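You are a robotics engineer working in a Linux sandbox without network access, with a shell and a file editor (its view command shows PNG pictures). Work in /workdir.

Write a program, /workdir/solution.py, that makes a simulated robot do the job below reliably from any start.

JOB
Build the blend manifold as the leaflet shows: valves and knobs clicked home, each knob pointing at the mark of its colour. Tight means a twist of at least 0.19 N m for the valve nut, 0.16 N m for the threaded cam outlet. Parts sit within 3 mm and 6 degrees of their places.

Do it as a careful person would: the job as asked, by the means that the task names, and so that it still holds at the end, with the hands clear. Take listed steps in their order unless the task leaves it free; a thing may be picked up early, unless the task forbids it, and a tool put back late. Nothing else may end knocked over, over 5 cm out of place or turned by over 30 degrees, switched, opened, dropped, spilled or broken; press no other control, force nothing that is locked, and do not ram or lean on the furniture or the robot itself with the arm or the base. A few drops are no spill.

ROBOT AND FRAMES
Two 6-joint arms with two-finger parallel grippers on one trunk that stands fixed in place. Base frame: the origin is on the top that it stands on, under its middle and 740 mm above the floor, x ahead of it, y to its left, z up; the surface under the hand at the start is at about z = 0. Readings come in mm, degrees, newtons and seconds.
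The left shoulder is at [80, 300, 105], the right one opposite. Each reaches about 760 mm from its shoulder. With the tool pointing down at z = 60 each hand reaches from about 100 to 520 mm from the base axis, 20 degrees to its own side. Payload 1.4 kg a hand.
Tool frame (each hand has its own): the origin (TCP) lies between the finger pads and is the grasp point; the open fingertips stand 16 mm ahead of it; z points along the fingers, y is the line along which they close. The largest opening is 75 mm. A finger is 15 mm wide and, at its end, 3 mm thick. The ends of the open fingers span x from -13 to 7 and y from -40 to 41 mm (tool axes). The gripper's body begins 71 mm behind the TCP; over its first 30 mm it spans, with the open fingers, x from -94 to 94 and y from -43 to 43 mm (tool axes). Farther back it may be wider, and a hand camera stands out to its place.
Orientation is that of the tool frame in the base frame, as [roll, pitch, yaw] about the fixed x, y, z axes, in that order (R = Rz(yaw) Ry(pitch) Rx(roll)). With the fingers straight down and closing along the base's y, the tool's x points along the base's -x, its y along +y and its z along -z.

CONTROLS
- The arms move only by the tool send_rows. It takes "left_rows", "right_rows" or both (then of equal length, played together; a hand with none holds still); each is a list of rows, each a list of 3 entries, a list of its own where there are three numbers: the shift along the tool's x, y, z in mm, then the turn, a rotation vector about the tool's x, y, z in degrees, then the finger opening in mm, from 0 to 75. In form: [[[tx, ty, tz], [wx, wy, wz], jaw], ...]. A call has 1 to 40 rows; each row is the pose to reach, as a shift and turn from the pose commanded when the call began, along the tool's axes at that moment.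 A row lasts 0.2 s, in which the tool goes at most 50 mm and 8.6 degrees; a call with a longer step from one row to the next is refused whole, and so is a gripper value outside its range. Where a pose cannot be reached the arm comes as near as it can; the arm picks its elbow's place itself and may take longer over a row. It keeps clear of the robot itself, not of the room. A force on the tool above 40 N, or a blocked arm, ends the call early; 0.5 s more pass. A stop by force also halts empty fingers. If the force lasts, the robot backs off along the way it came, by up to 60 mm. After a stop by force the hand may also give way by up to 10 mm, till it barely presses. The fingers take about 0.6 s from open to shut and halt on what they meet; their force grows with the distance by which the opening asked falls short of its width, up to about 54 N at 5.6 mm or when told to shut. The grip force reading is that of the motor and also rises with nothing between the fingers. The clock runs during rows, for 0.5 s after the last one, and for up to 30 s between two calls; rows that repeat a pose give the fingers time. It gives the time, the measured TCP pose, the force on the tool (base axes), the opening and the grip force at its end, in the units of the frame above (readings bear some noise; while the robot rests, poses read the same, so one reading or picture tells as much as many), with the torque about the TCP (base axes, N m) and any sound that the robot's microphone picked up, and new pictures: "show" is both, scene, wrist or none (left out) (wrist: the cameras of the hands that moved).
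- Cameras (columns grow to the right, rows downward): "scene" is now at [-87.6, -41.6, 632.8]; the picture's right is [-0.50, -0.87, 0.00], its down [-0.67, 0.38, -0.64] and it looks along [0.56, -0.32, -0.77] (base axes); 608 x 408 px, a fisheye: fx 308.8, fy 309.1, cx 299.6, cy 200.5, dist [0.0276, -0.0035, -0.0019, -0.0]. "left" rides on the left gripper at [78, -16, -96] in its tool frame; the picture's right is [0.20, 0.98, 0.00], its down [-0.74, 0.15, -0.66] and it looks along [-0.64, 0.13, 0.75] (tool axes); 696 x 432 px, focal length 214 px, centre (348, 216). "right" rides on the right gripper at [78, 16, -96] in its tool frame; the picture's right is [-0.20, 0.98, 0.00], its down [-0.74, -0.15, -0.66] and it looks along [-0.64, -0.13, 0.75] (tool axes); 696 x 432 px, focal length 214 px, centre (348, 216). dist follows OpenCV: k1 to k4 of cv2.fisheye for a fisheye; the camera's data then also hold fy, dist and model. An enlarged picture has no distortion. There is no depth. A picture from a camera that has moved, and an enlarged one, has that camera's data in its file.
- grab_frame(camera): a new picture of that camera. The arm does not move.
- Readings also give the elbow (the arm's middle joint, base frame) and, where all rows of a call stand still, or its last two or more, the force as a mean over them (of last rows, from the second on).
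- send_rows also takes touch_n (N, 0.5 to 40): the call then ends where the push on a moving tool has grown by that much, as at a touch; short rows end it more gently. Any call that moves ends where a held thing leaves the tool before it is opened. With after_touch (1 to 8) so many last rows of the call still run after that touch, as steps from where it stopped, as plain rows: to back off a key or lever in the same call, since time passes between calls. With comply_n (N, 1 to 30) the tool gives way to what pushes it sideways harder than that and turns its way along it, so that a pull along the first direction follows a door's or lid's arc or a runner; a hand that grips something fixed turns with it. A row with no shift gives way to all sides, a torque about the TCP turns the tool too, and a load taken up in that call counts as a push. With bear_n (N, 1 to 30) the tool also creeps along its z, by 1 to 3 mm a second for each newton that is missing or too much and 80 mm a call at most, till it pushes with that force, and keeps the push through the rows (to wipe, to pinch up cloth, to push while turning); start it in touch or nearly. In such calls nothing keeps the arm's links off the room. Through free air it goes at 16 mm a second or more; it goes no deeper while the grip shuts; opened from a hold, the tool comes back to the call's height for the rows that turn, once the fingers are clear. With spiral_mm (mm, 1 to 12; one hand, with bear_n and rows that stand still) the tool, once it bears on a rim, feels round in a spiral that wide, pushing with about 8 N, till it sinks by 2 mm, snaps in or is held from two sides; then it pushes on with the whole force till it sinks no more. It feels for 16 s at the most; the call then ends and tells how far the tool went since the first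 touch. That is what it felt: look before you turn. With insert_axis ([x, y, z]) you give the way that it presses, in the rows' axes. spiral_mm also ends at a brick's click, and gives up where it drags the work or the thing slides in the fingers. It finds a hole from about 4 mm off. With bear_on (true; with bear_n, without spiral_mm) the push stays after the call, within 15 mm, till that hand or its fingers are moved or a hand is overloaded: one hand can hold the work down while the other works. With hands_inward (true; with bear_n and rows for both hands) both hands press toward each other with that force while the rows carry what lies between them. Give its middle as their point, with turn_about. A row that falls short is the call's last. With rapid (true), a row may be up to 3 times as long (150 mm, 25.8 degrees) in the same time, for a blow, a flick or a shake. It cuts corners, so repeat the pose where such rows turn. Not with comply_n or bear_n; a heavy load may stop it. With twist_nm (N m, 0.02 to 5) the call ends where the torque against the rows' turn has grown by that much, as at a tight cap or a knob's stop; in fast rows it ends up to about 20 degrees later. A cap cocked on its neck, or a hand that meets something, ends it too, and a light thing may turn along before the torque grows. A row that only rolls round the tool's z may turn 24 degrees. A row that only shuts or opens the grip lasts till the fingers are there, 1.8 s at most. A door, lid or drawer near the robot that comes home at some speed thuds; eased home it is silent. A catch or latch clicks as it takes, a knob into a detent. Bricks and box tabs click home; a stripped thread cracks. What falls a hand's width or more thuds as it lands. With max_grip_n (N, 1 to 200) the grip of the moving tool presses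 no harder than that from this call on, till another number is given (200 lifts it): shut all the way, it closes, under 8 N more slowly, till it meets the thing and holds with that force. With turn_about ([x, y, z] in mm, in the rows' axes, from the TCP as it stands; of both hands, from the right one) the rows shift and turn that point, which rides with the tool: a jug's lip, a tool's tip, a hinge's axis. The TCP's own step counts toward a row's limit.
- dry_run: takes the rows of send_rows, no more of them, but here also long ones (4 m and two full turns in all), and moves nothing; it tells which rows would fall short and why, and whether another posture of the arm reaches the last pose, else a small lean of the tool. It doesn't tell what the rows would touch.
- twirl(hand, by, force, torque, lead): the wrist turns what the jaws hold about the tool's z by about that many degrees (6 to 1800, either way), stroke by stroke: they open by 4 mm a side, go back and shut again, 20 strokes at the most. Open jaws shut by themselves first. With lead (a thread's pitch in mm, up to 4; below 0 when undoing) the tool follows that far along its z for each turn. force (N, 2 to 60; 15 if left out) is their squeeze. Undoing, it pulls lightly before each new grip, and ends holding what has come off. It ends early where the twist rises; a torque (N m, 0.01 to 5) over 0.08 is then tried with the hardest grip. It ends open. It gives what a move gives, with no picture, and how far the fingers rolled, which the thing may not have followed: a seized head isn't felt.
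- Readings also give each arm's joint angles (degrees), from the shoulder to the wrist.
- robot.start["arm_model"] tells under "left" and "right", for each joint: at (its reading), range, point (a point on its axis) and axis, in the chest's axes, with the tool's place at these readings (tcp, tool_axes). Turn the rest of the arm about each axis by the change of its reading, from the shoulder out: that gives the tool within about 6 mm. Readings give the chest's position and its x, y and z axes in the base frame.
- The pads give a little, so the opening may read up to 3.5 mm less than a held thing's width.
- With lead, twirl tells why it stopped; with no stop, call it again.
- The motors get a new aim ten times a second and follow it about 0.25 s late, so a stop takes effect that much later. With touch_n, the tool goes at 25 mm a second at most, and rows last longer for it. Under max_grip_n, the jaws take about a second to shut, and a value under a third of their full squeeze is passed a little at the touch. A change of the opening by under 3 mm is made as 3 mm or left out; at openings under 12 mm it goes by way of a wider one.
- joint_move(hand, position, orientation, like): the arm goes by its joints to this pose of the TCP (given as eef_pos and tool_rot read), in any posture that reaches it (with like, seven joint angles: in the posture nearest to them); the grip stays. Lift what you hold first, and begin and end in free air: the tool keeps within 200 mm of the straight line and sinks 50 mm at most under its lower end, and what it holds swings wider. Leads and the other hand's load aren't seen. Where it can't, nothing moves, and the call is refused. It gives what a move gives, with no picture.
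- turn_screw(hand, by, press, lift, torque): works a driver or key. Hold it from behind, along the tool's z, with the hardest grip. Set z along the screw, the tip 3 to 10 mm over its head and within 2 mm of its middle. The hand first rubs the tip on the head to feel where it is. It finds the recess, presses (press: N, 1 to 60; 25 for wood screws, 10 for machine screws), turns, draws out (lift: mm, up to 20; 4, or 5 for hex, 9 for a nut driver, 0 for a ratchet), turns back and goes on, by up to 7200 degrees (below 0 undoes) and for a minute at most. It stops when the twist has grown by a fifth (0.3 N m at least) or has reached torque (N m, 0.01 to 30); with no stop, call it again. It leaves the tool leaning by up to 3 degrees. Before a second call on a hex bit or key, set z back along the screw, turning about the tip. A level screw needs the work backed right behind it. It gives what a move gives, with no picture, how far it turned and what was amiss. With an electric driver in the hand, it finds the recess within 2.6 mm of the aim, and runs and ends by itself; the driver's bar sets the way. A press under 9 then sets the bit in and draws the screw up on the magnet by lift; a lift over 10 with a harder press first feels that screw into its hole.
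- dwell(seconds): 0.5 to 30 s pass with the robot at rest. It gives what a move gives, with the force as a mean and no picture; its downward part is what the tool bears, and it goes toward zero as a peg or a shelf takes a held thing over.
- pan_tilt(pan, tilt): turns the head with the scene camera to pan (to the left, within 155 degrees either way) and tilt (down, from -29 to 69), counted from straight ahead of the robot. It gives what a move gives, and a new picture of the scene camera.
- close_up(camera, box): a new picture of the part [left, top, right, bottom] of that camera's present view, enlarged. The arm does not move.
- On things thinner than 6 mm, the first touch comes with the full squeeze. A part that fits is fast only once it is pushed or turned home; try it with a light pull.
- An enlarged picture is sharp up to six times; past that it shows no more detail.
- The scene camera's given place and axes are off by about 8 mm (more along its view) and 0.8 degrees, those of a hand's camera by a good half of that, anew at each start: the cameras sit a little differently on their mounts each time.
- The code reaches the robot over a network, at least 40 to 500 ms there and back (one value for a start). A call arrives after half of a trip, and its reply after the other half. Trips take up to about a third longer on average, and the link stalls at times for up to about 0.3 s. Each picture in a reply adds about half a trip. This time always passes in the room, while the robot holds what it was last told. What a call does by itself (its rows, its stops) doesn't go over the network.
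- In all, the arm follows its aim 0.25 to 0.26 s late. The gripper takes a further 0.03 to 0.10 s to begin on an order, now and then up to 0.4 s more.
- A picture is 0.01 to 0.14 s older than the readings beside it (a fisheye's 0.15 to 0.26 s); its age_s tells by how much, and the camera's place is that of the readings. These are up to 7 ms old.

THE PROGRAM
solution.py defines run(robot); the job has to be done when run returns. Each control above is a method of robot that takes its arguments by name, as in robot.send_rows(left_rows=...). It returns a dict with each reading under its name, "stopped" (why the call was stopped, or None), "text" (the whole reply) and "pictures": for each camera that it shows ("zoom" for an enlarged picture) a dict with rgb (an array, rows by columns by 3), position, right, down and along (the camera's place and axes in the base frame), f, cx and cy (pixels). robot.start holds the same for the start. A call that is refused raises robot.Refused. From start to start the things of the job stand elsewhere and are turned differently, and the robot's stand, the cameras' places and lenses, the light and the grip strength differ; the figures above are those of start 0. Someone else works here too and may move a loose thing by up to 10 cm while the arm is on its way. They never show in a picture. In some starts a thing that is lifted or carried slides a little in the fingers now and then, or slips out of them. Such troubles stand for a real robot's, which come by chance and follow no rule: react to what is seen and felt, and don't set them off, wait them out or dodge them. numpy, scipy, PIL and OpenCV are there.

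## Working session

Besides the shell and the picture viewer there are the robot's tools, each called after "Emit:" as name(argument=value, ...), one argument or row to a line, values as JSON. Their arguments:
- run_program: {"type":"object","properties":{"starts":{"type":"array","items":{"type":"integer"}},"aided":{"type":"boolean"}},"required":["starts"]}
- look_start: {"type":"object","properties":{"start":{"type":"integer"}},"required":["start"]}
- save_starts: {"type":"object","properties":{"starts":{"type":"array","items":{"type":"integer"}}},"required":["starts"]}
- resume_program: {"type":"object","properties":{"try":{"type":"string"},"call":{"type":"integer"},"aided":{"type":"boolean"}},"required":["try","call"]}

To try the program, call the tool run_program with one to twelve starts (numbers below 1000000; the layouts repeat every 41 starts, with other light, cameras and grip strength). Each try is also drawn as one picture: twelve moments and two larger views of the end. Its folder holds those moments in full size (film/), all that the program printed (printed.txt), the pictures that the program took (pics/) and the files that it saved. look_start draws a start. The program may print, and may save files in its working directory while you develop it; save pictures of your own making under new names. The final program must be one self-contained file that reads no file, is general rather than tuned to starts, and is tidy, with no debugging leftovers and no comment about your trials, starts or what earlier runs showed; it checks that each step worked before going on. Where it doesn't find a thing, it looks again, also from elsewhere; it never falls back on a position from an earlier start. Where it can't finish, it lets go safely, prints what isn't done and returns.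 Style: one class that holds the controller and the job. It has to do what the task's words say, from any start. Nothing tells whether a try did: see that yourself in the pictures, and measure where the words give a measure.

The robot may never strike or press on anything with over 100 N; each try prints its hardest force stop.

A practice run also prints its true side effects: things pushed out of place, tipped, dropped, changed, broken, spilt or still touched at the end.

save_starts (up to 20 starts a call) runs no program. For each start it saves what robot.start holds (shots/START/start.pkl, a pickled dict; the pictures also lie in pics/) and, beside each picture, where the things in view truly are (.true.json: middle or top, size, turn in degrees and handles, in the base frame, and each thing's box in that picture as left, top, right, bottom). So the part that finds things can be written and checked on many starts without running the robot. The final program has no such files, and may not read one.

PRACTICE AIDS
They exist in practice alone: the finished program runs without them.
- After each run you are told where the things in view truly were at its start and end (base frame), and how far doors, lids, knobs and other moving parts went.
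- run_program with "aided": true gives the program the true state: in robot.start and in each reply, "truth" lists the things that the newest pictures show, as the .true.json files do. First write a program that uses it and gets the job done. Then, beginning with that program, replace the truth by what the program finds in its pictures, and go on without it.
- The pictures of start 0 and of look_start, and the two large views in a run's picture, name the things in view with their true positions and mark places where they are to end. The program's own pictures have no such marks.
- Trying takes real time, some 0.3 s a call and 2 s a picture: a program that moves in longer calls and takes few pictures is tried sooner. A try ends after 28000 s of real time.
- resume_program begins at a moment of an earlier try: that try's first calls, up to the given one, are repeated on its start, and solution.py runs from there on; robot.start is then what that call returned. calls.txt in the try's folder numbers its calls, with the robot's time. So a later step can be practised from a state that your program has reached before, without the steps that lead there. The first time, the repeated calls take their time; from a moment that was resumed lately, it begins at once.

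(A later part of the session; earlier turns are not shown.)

```bash
cd /workdir && cat p1.py
```

```text
"""Builds the blend manifold: check balls, valves, nuts, knobs and the outlet.

Lengths are in mm, angles in degrees, poses are 4 x 4 matrices in the base frame.
Things are found by fitting their shapes to pictures. The arms are calibrated on the manifold and the board.
"""
from contextlib import suppress
from functools import lru_cache
from types import SimpleNamespace as Record

import cv2
import numpy as np
from scipy.optimize import approx_fprime
from scipy.spatial import ConvexHull
from scipy.spatial.transform import Rotation

# ---------------------------------------------------------------- geometry

UP = np.array([0.0, 0.0, 1.0])


def frame(place=(0, 0, 0), turn=(0, 0, 0)):
    """The pose with this origin and rotation vector."""
    pose = np.eye(4)
    pose[:3, :3] = cv2.Rodrigues(np.radians(np.array(turn, float)))[0]
    pose[:3, 3] = place
    return pose


def turned(axis, angles):
    """Turns about the axis "x", "y" or "z", for one angle or a stack of them."""
    first, second = {"x": (1, 2), "y": (2, 0), "z": (0, 1)}[axis]
    poses = np.tile(np.eye(4), np.shape(angles) + (1, 1))
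    poses[..., first, first] = poses[..., second, second] = np.cos(np.radians(angles))
    poses[..., second, first] = np.sin(np.radians(angles))
    poses[..., first, second] = -poses[..., second, first]
    return poses


def inverse(pose):
    return np.linalg.inv(pose)


def offset(pose):
    """Origin and rotation vector of a pose, as six numbers."""
    return np.concatenate([pose[..., :3, 3], Rotation.from_matrix(pose[..., :3, :3]).as_rotvec(degrees=True)], -1)


def carried(pose, points):
    """Points of the pose's own frame, given in the frame that it stands in."""
    origin = pose[..., :3, 3] if np.ndim(points) == 1 else pose[..., None, :3, 3]
    return np.asarray(points, float) @ np.swapaxes(pose[..., :3, :3], -1, -2) + origin


def shifted(pose, shift):
    result = pose.copy()
    result[..., :3, 3] += shift
    return result


def nudged(pose, step):
    """The pose after a shift and a turn about its own origin, both along the base axes."""
    result = frame(turn=step[3:]) @ pose
    result[:3, 3] = pose[:3, 3] + step[:3]
    return result


def posed(place, heading=0, tilt=0):
    """Pose of a thing whose z leans by tilt toward heading."""
    return frame(place) @ turned("z", heading) @ turned("y", tilt)


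def tilt_of(pose):
    return np.degrees(np.arccos(np.clip(pose[..., 2, 2], -1, 1)))


def heading_of(vector):
    return np.degrees(np.arctan2(vector[1], vector[0]))


def wrapped(angle):
    return (angle + 180) % 360 - 180


def distance(a, b):
    return float(np.linalg.norm(np.asarray(a) - b))


# ---------------------------------------------------------------- shapes

def circle(radius, z, centre=(0, 0), count=32):
    angle = np.arange(count) * 2 * np.pi / count
    return np.c_[centre[0] + radius * np.cos(angle), centre[1] + radius * np.sin(angle), np.full(count, float(z))]


def piece(colour, points):
    """The convex hull of these points, in one colour."""
    return Record(colour=colour, points=np.array(points, float))


def lathe(colour, *profile, centre=(0, 0), count=32):
    """A convex solid of revolution from (radius, z) pairs."""
    return piece(colour, np.vstack([circle(radius, z, centre, count) for radius, z in profile]))


def prism(colour, corners, zs):
    return piece(colour, [(x, y, z) for x, y in corners for z in zs])


def block(colour, xs, ys, zs):
    return prism(colour, [(x, y) for x in xs for y in ys], zs)


def shape(solids, prints=()):
    """Solids, and prints: flat pieces that lie on their tops or undersides."""
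    return Record(solids=list(solids), prints=list(prints), points=np.vstack([solid.points for solid in solids]))


def skin(solids, spacing):
    """Points spread over the edges of these solids."""
    points = []
    for solid in solids:
        for triangle in solid.points[ConvexHull(solid.points).simplices]:
            for start, end in zip(triangle, np.roll(triangle, 1, 0)):
                points.append(np.linspace(start, end, int(distance(start, end) / spacing) + 2))
    points = np.vstack(points)
    return points[np.unique(np.round(points / spacing), axis=0, return_index=True)[1]]


def knob_shape(colour):
    return shape([lathe(colour, (15.3, -9.5), (15.3, 8.5), (14.3, 9.5)),
                  prism(colour, [(24.5, 0), (11, 7), (11, -7)], (-9.5, 9.5))],
                 [block("any", (2, 20), (-1.2, 1.2), (9.7,)), lathe("any", (4.2, -9.5))])


COLOURS = ("blue", "yellow", "green")
LATITUDES = np.radians(np.arange(-84, 85, 12))
PARTS = {
    "ball": shape([lathe("white", *zip(8 * np.cos(LATITUDES), 8 * np.sin(LATITUDES)))]),
    "valve": shape([lathe("white", (8.7, -22.5), (9.9, -21.3), (9.9, -8.5)),
                    lathe("white", (14, -8.5), (14, -4.7)),
                    lathe("white", (8.7, -4.7), (8.7, 9.5), (7.7, 10.5)),
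                    lathe("brass", (3.9, 10.5), (3.9, 21.5), (3, 22.5))]),
    "nut": shape([lathe("black", (20.7, -9), (20.7, 8.3), (19.8, 9))], [lathe("any", (9.2, 9)), lathe("any", (15.5, -9))]),
    "outlet": shape([lathe("black", (8.8, -25), (10, -23.5), (10, -12.5)),
                     lathe("black", (15.8, -12.5), (15.8, -2)),
                     lathe("black", (11.8, -2), (11.8, 7)),
                     lathe("black", (9.5, 7), (9.5, 17)),
                     lathe("black", (11.8, 17), (11.8, 23.5), (10.5, 25))]),
    **{colour: knob_shape(colour) for colour in COLOURS},
}

# How a part can rest on a level top: the tilt of its axis and the height of its middle.
RESTS = {"ball": ((0, 8),), "valve": ((90, 14), (0, 22.5), (110, 11.5), (72, 16)), "outlet": ((96, 14), (0, 25)),
         "nut": ((0, 9),), **{colour: ((0, 9.5),) for colour in COLOURS}}
STAGING_RESTS = {"valve": ((0, 22.5), (72, 16))}
TUMBLED = {"nut": ((90, 20.7), (180, 9)), **{colour: ((90, 15.3), (180, 9.5)) for colour in COLOURS}}
KINDS_OF_COLOUR = {"white": ("ball", "valve"), "black": ("nut", "outlet"), **{colour: (colour,) for colour in COLOURS}}

# The manifold's frame lies on the table; x points away from the marks, y toward the blue bore.
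BLOCK_TOP, BOSS_TOP = 46.0, 61.5
BORES = (112.5, 37.5, -37.5)
OUTLET_HOLE = -110.2
MANIFOLD = shape(
    [block("white", (-56, 56), (-168, 178), (0, 5)), block("grey", (-45.1, 45.1), (-142.9, 152.3), (4, BLOCK_TOP))]
    + [lathe("grey", (15.5, BLOCK_TOP), (15.5, BOSS_TOP), centre=(0, y)) for y in BORES]
    + [block("black", (45, 78), (y - 7, y + 7), (18, 34)) for y in BORES],
    [block("grey", (-45.1, 45.1), (-142.9, 152.3), (BLOCK_TOP,))]
    + [prism(colour, [(-24.5, y), (-42.9, y + 15.4), (-42.9, y - 15.4)], (BLOCK_TOP,))
       for colour, y in zip(COLOURS, BORES)]
    + [lathe("hole", (10.37, BOSS_TOP - 1.7), centre=(0, y)) for y in BORES]
    + [lathe("hole", (10.26, BLOCK_TOP), centre=(0, OUTLET_HOLE))])
# Where each part goes, in the leaflet's order: its kind and its place along the manifold.
STEPS = ([(kind, y) for kind in ("ball", "valve", "nut") for y in BORES]
         + list(zip(COLOURS, BORES)) + [("outlet", OUTLET_HOLE)])
# Heights of a part's middle on the manifold: clear of its seat, set on it, home, and as low as the hand takes it.
HEIGHTS = {kind: Record(look=clear + 25, clear=clear, set_on=set_on, home=home, low=set_on if kind == "ball" else home)
           for kind, (clear, set_on, home) in {"ball": (78, 69.5, 34), "valve": (91, 81.5, 70), "nut": (108, 66, 60),
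                                               "outlet": (78, 64, 59), **dict.fromkeys(COLOURS, (109, 90, 88))}.items()}
CLICKING, THREADED = ("valve", *COLOURS), ("nut", "outlet")
PITCH, THREAD, OVERRUN = 2.0, 1080, 500

BOARD_TOP = 8.8
SOCKETS = [((x, pitch * n), outer, inner, top)
           for x, pitch, outer, inner, top in ((28.2, 56, 13.7, 10.6, 17), (-29.9, 48, 8.7, 5.4, 14.2)) for n in (-1, 0, 1)]
BOARD = shape([block("grey", (-52, 52), (-78, 78), (0, BOARD_TOP))]
              + [lathe("grey", (outer, BOARD_TOP), (outer, top), centre=centre) for centre, outer, _, top in SOCKETS],
              [block("grey", (-51.6, 51.6), (-77.5, 77.5), (BOARD_TOP,))]
              + [lathe("any", (radius, top), centre=centre) for centre, *radii, top in SOCKETS for radius in radii])
ANCHORS = {"manifold": MANIFOLD, "board": BOARD}
# The leaflet's frame lies under the middle of its front edge; x points to its back.
LEAFLET = shape([piece("white", [(x, y, z) for x, z in ((0, 0), (132, 265), (193, 0)) for y in (-210, 210)])],
                [block("wood", (-45, 0), (-230, 230), (0,))])

# ---------------------------------------------------------------- the robot

HANDS = ("left", "right")
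SIDE = {"left": -1, "right": 1}
SHOULDER = {"left": np.array([60.0, 300.0, 105.0]), "right": np.array([60.0, -300.0, 105.0])}
JOINT_RANGE = np.array([[-148, 173], [-88, 118], [2, 175], [-88, 88], [20, 160], [-118, 118]], float)
LINKS = np.array([[0, 0, 0], [20, 0, 0], [0, 0, 264], [-60, 0, 245], [0, 0, 73.9], [0, 0, 0], [44.1, 0, 166.3]])
LINK_MASS = (1.3, 1.0, 0.45, 0.4, 0.55)
SAG = np.array([0, 0.08, 0.1, 0.4, -0.3, 0])
TUCKED = np.array([0, -10, 95, 80, 90, 0.0])
PARKED = np.array([-140, 35, 45, 80, 90, 0.0])
DOWNWARD = np.diag([-1.0, 1, -1, 1])

# A finger's sections in the tool frame: z, the x of its slanted side, and its thickness.
FINGER = ((16, -5.5, 2), (0, -18, 4.5), (-22, -38, 10), (-39, -59, 17), (-52, -90, 24), (-69, -94, 24))
PALM = [block("black", (-94, 7), (-43, 43), (-88, -69)), block("black", (-92, -70), (-15, 15), (-108, -88)),
        lathe("black", (30, -145), (30, -88), centre=(-44, 0), count=8)]
LINK_SOLIDS = (
    [lathe("black", (40, -105), (44, -40), (44, 30), count=8)],
    [block("white", (-33, 33), (-36, 36), (-33, 297))],
    [block("black", (-92, 36), (-42, 42), (-36, 70)), block("white", (-92, -28), (-32, 32), (70, 275))],
    [block("black", (-45, 45), (-35, 35), (-30, 105))],
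    [block("black", (-60, 45), (-33, 33), (-33, 33))])
STAND = [lathe("black", (54, 0), (54, 46)), lathe("black", (36, 46), (36, 100)),
         piece("black", np.vstack([circle(25, 100, (-15, 0)), circle(25, 480, (-135, 0))])),
         *(block("black", (22, 98), (y - 101, y + 101), (0, 5)) for y in (-300, 300))]


def fingers(jaw):
    return [piece("black", [(x, side * (jaw / 2 + y), z) for z, slant, thickness in sections
                            for x in (slant, 6.5) for y in (0, thickness)])
            for sections in zip(FINGER, FINGER[1:]) for side in (-1, 1)]


def camera_solids(hand):
    middle = 16 * SIDE[hand]
    return [piece("black", [(x, middle + y, z) for x, z in ((80, -127), (100, -108), (85, -91), (64, -108))
                            for y in (-17, 17)]),
            block("black", (-17, 80), (-8, 8) + np.array(middle / 2), (-131, -112))]


@lru_cache(maxsize=None)
def hand_points(hand, jaw):
    """Points on the gripper in the tool frame, and the room that each of them should keep."""
    points = np.vstack([skin(fingers(jaw)[:2], 5), skin(fingers(jaw)[2:], 14), skin(PALM + camera_solids(hand), 22)])
    return points, np.clip((16 - points[:, 2]) / 10, 0, 9)


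FOREARM_POINTS = {2: skin([block("white", (-92, -28), (-32, 32), (150, 275))], 45),
                  3: skin(LINK_SOLIDS[3], 45), 4: skin(LINK_SOLIDS[4], 45)}
PART_POINTS = {kind: skin(model.solids, 8) for kind, model in PARTS.items()}


def link_frames(hand, joints):
    """Poses of the six links and of the tool, for one set of joint angles or a stack of them."""
    angles = np.moveaxis(np.asarray(joints, float), -1, 0)
    side = SIDE[hand]
    turns = (turned("z", side * angles[0]), *turned("y", angles[1:4]),
             turned("x", side * (angles[4] - 90)), turned("z", side * angles[5]), np.eye(4))
    pose, frames = frame(SHOULDER[hand]), []
    for link, turn in zip(LINKS, turns):
        pose = pose @ shifted(turn, link)
        frames.append(pose)
    return frames


def tool_pose(hand, joints):
    return link_frames(hand, joints)[-1]


def joints_for(hand, poses):
    """Joint angles for one tool pose or a stack of them; NaN where the arm is too short."""
    side, axes = SIDE[hand], poses[..., :3, :3]
    wrist = poses[..., :3, 3] - axes @ LINKS[6] - SHOULDER[hand]
    swing = np.arctan2(wrist[..., 1], wrist[..., 0])
    cos, sin = np.cos(swing)[..., None], np.sin(swing)[..., None]
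    ahead = cos * axes[..., 0, :] + sin * axes[..., 1, :]
    across = cos * axes[..., 1, :] - sin * axes[..., 0, :]
    pitch = np.arctan2(ahead[..., 2], axes[..., 2, 2]) % (2 * np.pi)
    x = np.hypot(wrist[..., 0], wrist[..., 1]) - LINKS[1, 0] - LINKS[4, 2] * np.sin(pitch)
    z = wrist[..., 2] - LINKS[4, 2] * np.cos(pitch)
    upper, fore = LINKS[2, 2], np.linalg.norm(LINKS[3])
    with np.errstate(invalid="ignore"):
        bend = np.arccos((x * x + z * z - upper ** 2 - fore ** 2) / (2 * upper * fore))
    shoulder = np.arctan2(x, z) - np.arctan2(fore * np.sin(bend), upper + fore * np.cos(bend))
    elbow = bend + np.arctan2(-LINKS[3, 0], LINKS[3, 2])
    return np.degrees(np.stack([side * swing, shoulder, elbow, pitch - shoulder - elbow,
                                np.pi / 2 - side * np.arcsin(np.clip(across[..., 2], -1, 1)),
                                side * np.arctan2(across[..., 0], across[..., 1])], -1))


def joint_room(joints):
    """Degrees left to the nearest joint stop; a nearly straight elbow counts as one."""
    room = np.minimum(joints - JOINT_RANGE[:, 0], JOINT_RANGE[:, 1] - joints).min(-1)
    return np.nan_to_num(np.minimum(room, (joints[..., 2] - 22) / 2), nan=-99)


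def weight_torque(hand, joints):
    """Torque of the arm's own weight about each joint, in N m."""
    frames = link_frames(hand, np.nan_to_num(joints))
    origins = [pose[..., :3, 3] for pose in frames]
    forward = frames[5][..., :3, 2]
    centres = [(origins[n] + origins[n + 1]) / 2 for n in (1, 2, 3)] + [origins[4] + n * forward for n in (20, 75)]
    torque = np.zeros(np.shape(joints))
    for joint in range(1, 5):
        axis = frames[joint][..., :3, 1] if joint < 4 else SIDE[hand] * frames[joint][..., :3, 0]
        lever = sum(mass * (centre - origins[joint]) for mass, centre in zip(LINK_MASS[joint - 1:], centres[joint - 1:]))
        torque[..., joint] = 9.81e-3 * np.cross(axis, -lever)[..., 2]
    return torque


def joint_path(hand, stations, pace=(38, 7.5)):
    """Joint angles that lead through the stations; the tool goes and turns by no more than pace in a step."""
    path = []
    for start, end in zip(stations, stations[1:]):
        poses = tool_pose(hand, np.linspace(start, end, 9))
        steps = np.linalg.norm(offset(inverse(poses[:-1]) @ poses[1:]).reshape(-1, 2, 3), axis=2)
        path.append(np.linspace(start, end, int(8 * (steps / pace).max()) + 2)[1:])
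    return np.vstack(path)
```

```bash
cd /workdir && cat p5.py
```

```text
# ---------------------------------------------------------------- the controller and the job

CAMERAS = (*HANDS, "scene")
# Doubt about each camera's errors: its mount (shift, turn), then its arm's joint offsets and sag.
ERROR_SPREAD = np.array([[4] * 3 + [0.5] * 3 + [2] * 6 + [0.15] * 6] * 2 + [[8] * 3 + [0.7] * 3 + [1] * 12])
SURVEY = ((190, 170), (470, 130), (190, -200), (470, -230), (150, -570), (450, -560), (700, -350))


class Setback(Exception):
    """A step went wrong in a way that a fresh look and another try may mend."""


class ManifoldBuilder:
    def __init__(self, robot):
        self.robot = robot
        self.reading = dict(robot.start)
        pictures = robot.start["pictures"]
        self.aim = {hand: tool_pose(hand, self.read_joints(hand)) for hand in HANDS}
        self.jaw = {hand: 75.0 for hand in HANDS}
        self.mount = {hand: inverse(self.aim[hand]) @ given_camera(pictures[hand]) for hand in HANDS}
        self.lens = pictures
        self.wood = {camera: wood_colour(pictures[camera]["rgb"]) for camera in CAMERAS}
        self.errors = dict(zip(CAMERAS, np.zeros(ERROR_SPREAD.shape)))
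        self.sightings = []
        self.manifold = self.board = self.leaflet = self.table = None
        self.loose, self.seated = [], []
        self.held = None
        self.hand = "right"
        self.clicked, self.turned = False, 0
        self.setbacks = 0
        self.random = np.random.default_rng(0)

    # ------------------------------------------------------------ readings

    def call(self, control, **arguments):
        try:
            reply = getattr(self.robot, control)(**arguments)
        except self.robot.Refused as refusal:
            raise Setback(f"{control} was refused: {refusal}") from refusal
        self.reading.update(reply)
        self.clicked |= any(line.startswith("heard") and ("snap" in line or "click" in line)
                            for line in reply["text"].splitlines())
        return reply

    def read_joints(self, hand):
        return np.delete(self.reading[hand + "_joint angles"], 2)

    def true_joints(self, hand, joints):
        errors = self.errors[hand]
        return joints + errors[6:12] + (SAG + errors[12:]) * weight_torque(hand, joints)

    def joints_to_ask(self, hand, joints):
        return 2 * joints - self.true_joints(hand, joints)

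    def joints(self, hand):
        return self.true_joints(hand, self.read_joints(hand))

    def tool(self, hand):
        return tool_pose(hand, self.joints(hand))

    def push(self, hand):
        """How hard the tool presses down."""
        return self.reading[hand + "_contact_force"][2]

    def is_holding(self, hand, kind):
        return -4.5 < self.reading[hand + "_width"] - WIDTHS[kind] < 2.5

    # ------------------------------------------------------------ motion

    def send(self, hand, poses, **options):
        """Runs the tool through poses as the motors count them; tells why it stopped early, if it did."""
        while len(poses):
            rows = offset(inverse(self.aim[hand]) @ np.array(poses[:40]))
            rows = rows[:np.argmax(np.r_[np.linalg.norm(rows[:, 3:], axis=1) > 165, True])]
            arguments = {hand + "_rows": [[row[:3].tolist(), row[3:].tolist(), float(self.jaw[hand])] for row in rows]}
            stopped = self.call("send_rows", **arguments, **options)["stopped"]
            self.aim[hand], poses = poses[len(rows) - 1], poses[len(rows):]
            reached = tool_pose(hand, self.read_joints(hand))
            if stopped or "bear_n" in options:
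                self.aim[hand] = reached
            elif not len(poses) and abs(self.push(hand)) < 4:
                lag = offset(inverse(self.aim[hand]) @ reached).reshape(2, 3)
                excess = np.clip(1 - np.array([1.2, 0.6]) / (np.linalg.norm(lag, axis=1) + 1e-9), 0, 1)
                self.aim[hand] = self.aim[hand] @ frame(*(lag * excess[:, None]))
            if self.held and self.held.hand == hand and not self.is_holding(hand, self.held.kind):
                raise Setback(f"the {self.held.kind} slipped in the fingers")
            if stopped:
                return stopped
        return None

    def run_joints(self, hand, stations):
        path = joint_path(hand, [joints_for(hand, self.aim[hand]), *self.joints_to_ask(hand, np.array(stations))])
        stopped = self.send(hand, tool_pose(hand, np.vstack([path, path[-1]])))
        if stopped:
            raise Setback("a move was stopped: " + stopped)

    def run_line(self, hand, end, pace, **options):
        """Goes straight to a pose as the motors count it, by pace mm a row."""
        step = offset(inverse(self.aim[hand]) @ end)
        count = int(max(np.linalg.norm(step[:3]) / pace, np.linalg.norm(step[3:]) / 4)) + 1
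        shares = np.r_[np.arange(1, count + 1) / count, 1]
        return self.send(hand, [self.aim[hand] @ frame(*(share * step).reshape(2, 3)) for share in shares], **options)

    def asked(self, hand, tools):
        """The poses to ask for so that the tool truly gets to these."""
        joints = joints_for(hand, tools)
        if np.isnan(joints).any():
            raise Setback("a pose is out of reach")
        return tool_pose(hand, self.joints_to_ask(hand, joints))

    def glide(self, hand, tool, pace=12, **options):
        return self.run_line(hand, self.asked(hand, tool), pace, **options)

    def shift(self, hand, way, pace=12, **options):
        return self.run_line(hand, shifted(self.aim[hand], way), pace, **options)

    def settle(self, hand, tool, tolerance=1.5):
        """Goes to a pose in free air and takes out what friction leaves over."""
        self.glide(hand, tool)
        for _ in range(3):
            gap = tool[:3, 3] - self.tool(hand)[:3, 3]
            if np.linalg.norm(gap * (1, 1, 0.3)) < tolerance:
                break
            self.shift(hand, 0.7 * gap)
        if distance(tool[:3, 3], self.tool(hand)[:3, 3]) > 5:
            raise Setback("the hand does not get to its place")

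    def approach(self, hand, tool):
        """Goes slowly toward a pose until the tool meets something. Friction can feign a touch, so it tries twice."""
        for force in (7, 12):
            if not self.glide(hand, tool, 2, touch_n=force):
                break
        self.ease(hand)

    def rise(self, hand):
        """Draws the hand straight back from its work, as far as it reaches."""
        tools = np.array([backed_off(self.tool(hand), length) for length in (LIFT, 25, 15, 5)])
        self.glide(hand, tools[np.argmax(joint_room(joints_for(hand, tools)) > 1)])

    def ease(self, hand):
        """Rises till the tool hardly presses."""
        for _ in range(3):
            if self.push(hand) < 4:
                break
            self.shift(hand, UP * (self.push(hand) - 2) / 3)

    def set_jaw(self, hand, jaw, **options):
        self.jaw[hand] = min(jaw, 75)
        self.send(hand, [self.aim[hand]] * 3, **options)

    def obstacles(self, without=None):
        things = [solid.points for solid in STAND] + [circle(55, 370, SHOULDER[hand]) for hand in HANDS]
        things.append(carried(self.manifold, block("wall", (400, 700), (-1500, 1500), (800,)).points))
        things += [carried(self.leaflet, block("step", (front - 12, 205), (-222, 222), (top,)).points)
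                   for front, top in ((0, 46), (22, 100), (48, 155), (76, 210), (104, 268))]
        placed = [(MANIFOLD, self.manifold)] + [(PARTS[part.kind], part.pose) for part in self.loose + self.seated
                                                if part is not without]
        if self.board is not None:
            placed.append((BOARD, self.board))
        return obstacle_map(things + [carried(pose, solid.points) for model, pose in placed for solid in model.solids])

    def travel(self, hand, goal, margin=14):
        """Goes to these joint angles by the shortest of some ways that keeps clear of everything."""
        def detours(joints):
            tucked = np.r_[joints[0], TUCKED[1:5], joints[5]]
            tool = tool_pose(hand, joints)
            escapes = joints_for(hand, np.array([shifted(tool, way) for way in (
                55 * UP, 35 * UP - 35 * tool[:3, 2], 25 * UP, -45 * tool[:3, 2])]))
            escapes = escapes[joint_room(escapes) > 2][:2]
            return [[], [joints + 0.35 * (tucked - joints)], [tucked]] + [
                [escape, *rest] for escape in escapes for rest in ([], [tucked])]

        obstacles, start, best = self.obstacles(), self.joints(hand), (np.inf, None)
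        for leaving in detours(start):
            for arriving in detours(goal):
                stations = [start, *leaving, *arriving[::-1], goal]
                path = np.vstack([start, joint_path(hand, stations, (9, 4))])
                room = room_for(obstacles, hand, path, self.jaw[hand], self.held)
                if room.min() > min(room[0], room[-1], 3) - 1.5 and len(path) + (margin - room).clip(0).sum() < best[0]:
                    best = (len(path) + (margin - room).clip(0).sum(), stations[1:])
        if best[1] is None:
            raise Setback("there is no clear way")
        self.run_joints(hand, best[1])

    def tuck(self, hand):
        """Draws the hand up and in, and swings the arm out of the scene camera's way."""
        swing = self.joints(hand)[0]
        if abs(swing - PARKED[0]) > 10:
            self.run_joints(hand, [np.r_[swing, TUCKED[1:]], np.r_[PARKED[0], TUCKED[1:]], PARKED])

    def park(self, hand):
        if abs(self.joints(hand)[0] - PARKED[0]) > 10:
            self.travel(hand, np.r_[self.joints(hand)[0], TUCKED[1:]])
            self.tuck(hand)

    def take_turn(self, hand):
        """Leaves the table to this hand."""
        self.park(HANDS[hand == "left"])
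        self.hand = hand
        if abs(self.joints(hand)[0] - PARKED[0]) <= 10:
            self.run_joints(hand, [np.r_[PARKED[0], TUCKED[1:]], np.r_[-50, TUCKED[1:]]])

    # ------------------------------------------------------------ looking

    def camera_pose(self, camera, source):
        """True pose of a camera; the source is its arm's joint readings, or the scene camera's given pose."""
        if camera != "scene":
            source = tool_pose(camera, self.true_joints(camera, source)) @ self.mount[camera]
        return source @ frame(*self.errors[camera][:6].reshape(2, 3))

    def look(self, camera, box=None):
        """A new view, with the mask of the pixels that the robot hides."""
        if box is None:
            picture = self.call("grab_frame", camera=camera)["pictures"][camera]
        else:
            picture = self.call("close_up", camera=camera, box=[int(side) for side in box])["pictures"]["zoom"]
        source = given_camera(picture) if camera == "scene" else self.read_joints(camera)
        view = make_view(picture, self.camera_pose(camera, source), self.wood[camera])
        view.name, view.source, view.arms = camera, source, silhouette(view, STAND, np.eye(4), 14)
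        view.fingers = np.zeros_like(view.arms)
        for hand in HANDS:
            frames, gripper = link_frames(hand, self.joints(hand)), fingers(self.reading[hand + "_width"]) + PALM
            if hand == camera:
                view.fingers = silhouette(view, gripper, frames[-1], 1.2)
                bodies = zip(LINK_SOLIDS[:2], frames)
            else:
                bodies = [*zip(LINK_SOLIDS, frames), (gripper + camera_solids(hand), frames[-1])]
            for solids, pose in bodies:
                view.arms |= silhouette(view, solids, pose, 14)
        view.hidden = view.arms | view.fingers
        if self.leaflet is not None:
            grey = silhouette(view, MANIFOLD.solids, self.manifold, 4)
            if self.board is not None:
                grey |= silhouette(view, BOARD.solids, self.board, 4)
            view.maps["black"] = np.maximum(view.maps["black"], view.maps["glossy black"].clip(0, 1) * ~grey)
        return view

    def zoom(self, hand, points, margin):
        """An enlarged view of these points and a margin in mm round them."""
        lens, size = self.lens[hand], np.array(self.lens[hand]["rgb"].shape[1::-1])
        local = carried(inverse(self.camera_pose(hand, self.read_joints(hand))), points)
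        pixels = pixels_of(Record(f=lens["f"], middle=np.array([lens["cx"], lens["cy"]])), local).clip(0, size)
        span = np.ptp(pixels, axis=0) + 2 * margin * lens["f"] / max(local[:, 2].mean(), 50)
        half = size * np.clip((span / size).max(), 1 / 6, 1) / 2
        middle = np.clip((pixels.min(0) + pixels.max(0)) / 2, half, size - half)
        return self.look(hand, np.r_[middle - half, middle + half])

    def look_from_head(self, place, span=200):
        sight = np.r_[place[:2], 0] - self.lens["scene"]["position"]
        tilt = np.degrees(np.arctan2(-sight[2], np.linalg.norm(sight[:2])))
        picture = self.call("pan_tilt", pan=float(heading_of(sight)), tilt=float(min(tilt, 68)))["pictures"]["scene"]
        lens = Record(camera=given_camera(picture), f=picture["f"], middle=np.array([picture["cx"], picture["cy"]]))
        middle = np.clip(project(lens, np.r_[place[:2], 0]), span / 2, np.array(picture["rgb"].shape[1::-1]) - span / 2)
        return self.look("scene", np.r_[middle - span / 2, middle + span / 2])

    def covered(self, view, parts, margin=2):
        """The pixels that the robot, what it holds, or these parts hide."""
        hidden = view.hidden
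        if self.held:
            parts = [*parts, Record(kind=self.held.kind, pose=self.tool(self.held.hand) @ self.held.hold)]
        for part in parts:
            hidden = hidden | silhouette(view, PARTS[part.kind].solids, part.pose, margin)
        return hidden

    def manifold_sides(self, view):
        return silhouette(view, MANIFOLD.solids, self.manifold, 2.5) & ~silhouette(view, MANIFOLD.prints[:1], self.manifold, 0)

    def clutter(self, view):
        """The pixels where no loose part is to be sought."""
        table = silhouette(view, [self.table], np.eye(4), 0) | silhouette(view, MANIFOLD.prints[:1], self.manifold, 0)
        leaflet = silhouette(view, LEAFLET.solids, self.leaflet, 10)
        return self.covered(view, self.seated, 4) | self.manifold_sides(view) | leaflet | ~table

    def level_at(self, view, pixel):
        """Height of the top on which a part rests that shows at this pixel."""
        for pose, model, top in ((self.manifold, MANIFOLD.prints[0], BLOCK_TOP), (self.board, BOARD.solids[0], BOARD_TOP)):
            if pose is not None:
                place = carried(inverse(pose), on_plane(view, pixel, top + 10))[:2]
                if (place > model.points.min(0)[:2] - 6).all() and (place < model.points.max(0)[:2] + 6).all():
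                    return top
        return 0

    def sight_board(self, view):
        """Takes the board's place anew from a view, so that it agrees with what else the view shows."""
        hidden = self.clutter(view)
        shown = visible(project(view, carried(self.board, BOARD.points)), hidden).mean()
        if shown > 0.15 and distance(view.camera[:3, 3], self.board[:3, 3]) < 300:
            match = slide_match(view, hidden, BOARD, self.board @ turned("z", (-3, 0, 3)), 2.5, 20)
            fit = fit_edges(view, hidden, BOARD, match.pose, (5, 5, 2, 1, 1, 2), 6, False)
            if fit.support > 0.5 and fit.hits > 60:
                self.board = posed(fit.pose[:3, 3] * (1, 1, 0), heading_of(fit.pose[:3, 0]))

    def observe(self, view):
        """Brings the board's place and the list of loose parts up to date with a view."""
        def is_plain(part):
            sight = view.camera[:3, 3] - part.pose[:3, 3]
            return np.linalg.norm(sight) < 2 * view.f and sight[2] > 0.4 * np.linalg.norm(sight)

        if self.board is not None and view.name in HANDS:
            self.sight_board(view)
        hidden = self.clutter(view)
        found = [part for part in find_parts(view, hidden, self.level_at) if is_plain(part)
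                 and min(distance(part.pose[:3, 3], SHOULDER[hand]) for hand in HANDS) < 760]
        for part in list(self.loose):
            twins = [new for new in found if distance(new.pose[:3, 3], part.pose[:3, 3]) < 20]
            shown = visible(project(view, carried(part.pose, PART_POINTS[part.kind])), hidden).mean()
            if is_plain(part) and shown > 0.9 or any(new.seen >= min(part.seen, 0.9) for new in twins):
                self.loose = [other for other in self.loose if other is not part]
            else:
                found = [new for new in found if all(new is not twin for twin in twins)]
        self.loose += found

    def viewpoints(self, hand, target, near, far, margin):
        """Joint angles from which the hand's camera sees a point past its fingers, and its lines of sight."""
        count, uniform = 5000, self.random.uniform
        tools = turned("z", uniform(0, 360, count)) @ DOWNWARD @ turned("y", uniform(-55, 30, count))
        tools = tools @ turned("x", uniform(-30, 30, count))
        rays = np.c_[uniform(-0.55, 0.55, count), uniform(-0.6, -0.1, count), np.ones(count)]
        rays *= (uniform(near, far, count) / np.linalg.norm(rays, axis=1))[:, None]
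        tools = shifted(tools, target - np.einsum("nij,nj->ni", tools[:, :3, :3], carried(self.mount[hand], rays)))
        joints, eyes = joints_for(hand, tools), carried(tools, self.mount[hand][:3, 3])
        keep = np.flatnonzero((joint_room(joints) > 8) & (eyes[:, 2] - target[2] > 0.4 * np.linalg.norm(rays, axis=1)))
        obstacles = self.obstacles()
        keep = keep[room_for(obstacles, hand, joints[keep], 75) > margin]
        if not len(keep):
            raise Setback("the hand finds no place to look from")
        sights = eyes[keep] - target
        beam = target + sights[:, None] * np.linspace(0.2, 0.7, 12)[:, None]
        return joints[keep], sights, room_at(obstacles, beam).min(1)

    def go_and_look(self, hand, target, slant=20, length=170, near=None):
        """Brings the hand's camera to where it sees a point from about this slant and distance."""
        self.take_turn(hand)
        joints, sights, beam_room = self.viewpoints(hand, target, 0.85 * length, 2 * length, 18)
        lengths = np.linalg.norm(sights, axis=1)
        slants = np.degrees(np.arccos(sights[:, 2] / lengths))
        way = abs(joints - (self.joints(hand) if near is None else near)).sum(1)
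        costs = abs(slants - slant) / 6 + abs(lengths - length) / 35 + (20 - beam_room).clip(0) / 3 + way / 70
        self.travel(hand, joints[np.argmin(costs + self.doubt(costs.shape))])

    def doubt(self, size):
        """Chance added to costs, so that a step that has failed is tried in another way."""
        return self.random.uniform(0, 0.8 * min(self.setbacks, 5), size)

    # ------------------------------------------------------------ calibration

    def sight(self, view, fit, anchor):
        """Keeps what a fit of one of the anchors or of the "fingers" says about the camera's pose."""
        noise = [0.5] * 3 + [0.12] * 3 if anchor in ANCHORS else [0.3] * 3 + [0.2] * 3
        covariance = inverse(fit.information + 1e-4 * np.eye(6)) + np.diag(noise) ** 2
        self.sightings.append(Record(camera=view.name, source=view.source, anchor=anchor,
                                     pose=inverse(fit.pose) @ view.camera, weight=inverse(np.linalg.cholesky(covariance))))

    def calibrate(self):
        """Finds the errors of arms and cameras, and the anchors' places, that best explain all sightings."""
        groups = [[entry for entry in self.sightings if (entry.camera, entry.anchor) == key]
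                  for key in sorted({(entry.camera, entry.anchor) for entry in self.sightings})]
        anchors = sorted(set(ANCHORS) & {entry.anchor for entry in self.sightings})

        def misfit(values):
            errors, places = np.split(values, [ERROR_SPREAD.size])
            self.errors = dict(zip(CAMERAS, errors.reshape(ERROR_SPREAD.shape) * ERROR_SPREAD))
            for anchor, (x, y, heading) in zip(anchors, places.reshape(-1, 3)):
                setattr(self, anchor, posed((x, y, 0), heading))
            terms = [errors]
            for group in groups:
                camera, anchor, sources = group[0].camera, group[0].anchor, np.array([entry.source for entry in group])
                pose = getattr(self, anchor) if anchor in anchors else tool_pose(camera, self.true_joints(camera, sources))
                seen, reckoned = pose @ np.array([entry.pose for entry in group]), self.camera_pose(camera, sources)
                gaps = np.c_[(seen - reckoned)[:, :3, 3], offset(seen @ inverse(reckoned))[:, 3:]]
                terms.append(np.einsum("nij,nj->ni", [entry.weight for entry in group], gaps).ravel())
            return np.concatenate(terms)

        values = np.r_[np.ravel([self.errors[camera] for camera in CAMERAS] / ERROR_SPREAD),
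                       np.ravel([offset(getattr(self, anchor))[[0, 1, 5]] for anchor in anchors])]
        slopes, weights = approx_fprime(values, misfit, 1e-4), 1
        for _ in range(8):
            values -= np.linalg.solve(weights * slopes.T @ slopes, weights * slopes.T @ misfit(values))
            weights = 1 / np.hypot(1, misfit(values) / 2.5)
        self.residual = misfit(values)

    def sight_anchor(self, view, anchor):
        """Finds an anchor near its known place in a view, and calibrates with it."""
        model, eye = ANCHORS[anchor], view.camera[:3, 3]
        match = slide_match(view, view.hidden, model, getattr(self, anchor) @ turned("z", (-5, 0, 5)), 3, 45)
        fit = fit_edges(view, view.hidden, model, match.pose, (12, 12, 12, 2.5, 2.5, 2.5), 8, False, eye)
        is_found = fit.support > 0.55 and fit.hits > 90
        if is_found:
            self.sight(view, fit, anchor)
            self.calibrate()
        return is_found

    def sight_fingers(self, hand, jaw):
        self.set_jaw(hand, jaw)
        tips, tool = shape(fingers(self.reading[hand + "_width"])[:4]), self.tool(hand)
        view = self.zoom(hand, carried(tool, tips.points), 12)
        hidden = view.arms | silhouette(view, fingers(self.reading[hand + "_width"])[4:], tool, 4)
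        fit = fit_edges(view, hidden, tips, tool, (5, 5, 5, 0.5, 0.5, 0.5), 8, pivot=view.camera[:3, 3])
        if fit.support > 0.5:
            self.sight(view, fit, "fingers")
            self.calibrate()

    def tour(self, hand, anchor, stops):
        """Shows an anchor to a hand's camera from postures that differ widely; tells how often it was found."""
        points = carried(getattr(self, anchor), ANCHORS[anchor].prints[0].points)
        size = distance(points[0], points[-1])
        joints, sights, _ = self.viewpoints(hand, points.mean(0), 100 + size / 3, 150 + size, 60)
        steep = np.argsort(-sights[:, 2] / np.linalg.norm(sights, axis=1))[:max(len(joints) * 2 // 3, 12)]
        joints, chosen = joints[steep], [0]
        scaled = joints / (20, 20, 25, 25, 25, 60)
        while len(chosen) < stops:
            chosen.append(np.argmax(np.linalg.norm(scaled[:, None] - scaled[chosen], axis=2).min(1)))
        postures, seen = list(joints[chosen]), 0
        while postures:
            self.travel(hand, postures.pop(np.argmin([abs(posture - self.joints(hand)).max() for posture in postures])), 55)
            seen += self.sight_anchor(self.zoom(hand, points, 35), anchor)
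        return seen

    def calibrate_arm(self, hand):
        """Shows the fingers to the hand's camera, then the manifold and the board."""
        self.take_turn(hand)
        self.travel(hand, np.r_[35, TUCKED[1:]])
        for jaw in (40, 75):
            self.sight_fingers(hand, jaw)
        if self.tour(hand, "manifold", 8) < 4:
            raise Setback(f"the {hand} camera does not make out the manifold")
        if self.board is not None:
            self.tour(hand, "board", 5)

    def beside_manifold(self, view):
        """Brings a scene view up to date with the calibration; gives the mask of all but the table round the manifold."""
        view.camera = self.camera_pose("scene", view.source)
        off_table = ~silhouette(view, [self.table], np.eye(4), 0)
        return view.hidden | off_table | silhouette(view, MANIFOLD.solids, self.manifold, 5)

    def find_leaflet(self, overview):
        hidden = self.beside_manifold(overview)
        self.leaflet = self.manifold @ frame((195, 0, 0))
        for reach, turns in ((150, np.arange(-24, 25, 4)), (30, np.arange(-4, 5))):
            self.leaflet = slide_match(overview, hidden, LEAFLET, self.leaflet @ turned("z", turns), 5, reach).pose

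    def find_board(self, overview):
        board = find_grey(overview, self.beside_manifold(overview), BOARD, BOARD_TOP)
        if board is not None:
            view = self.look_from_head(board[:3, 3], 115)
            fits = [fit_edges(view, view.hidden, BOARD, pose, (5, 5, 0.3, 0.1, 0.1, 4), 6)
                    for pose in board @ turned("z", (0, 180))]
            self.board = max(fits, key=lambda fit: fit.hits).pose
            self.sight_anchor(view, "board")

    def find_manifold(self):
        """Looks for the manifold from the head, in several directions if need be; gives the view that shows it."""
        for place in ((400, -170), (400, 100), (300, -450), (650, -170)):
            overview = self.look_from_head(place, 380)
            self.table = table_outline([overview])
            off_table = ~silhouette(overview, [self.table], np.eye(4), 0)
            self.manifold = find_grey(overview, overview.hidden | off_table, MANIFOLD, BLOCK_TOP)
            if self.manifold is not None and self.sight_anchor(self.look_from_head(self.manifold[:3, 3], 170), "manifold"):
                return overview
        raise Setback("the manifold is not to be seen")

    def prepare(self):
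        for hand in HANDS:
            self.tuck(hand)
        overview = self.find_manifold()
        self.find_leaflet(overview)
        self.find_board(overview)
        for hand in HANDS[::-1]:
            self.calibrate_arm(hand)
        self.park("left")
        views = [self.look_from_head(place) for place in SURVEY]
        self.table = table_outline(views)
        self.find_leaflet(overview)
        for view in views:
            self.observe(view)
```

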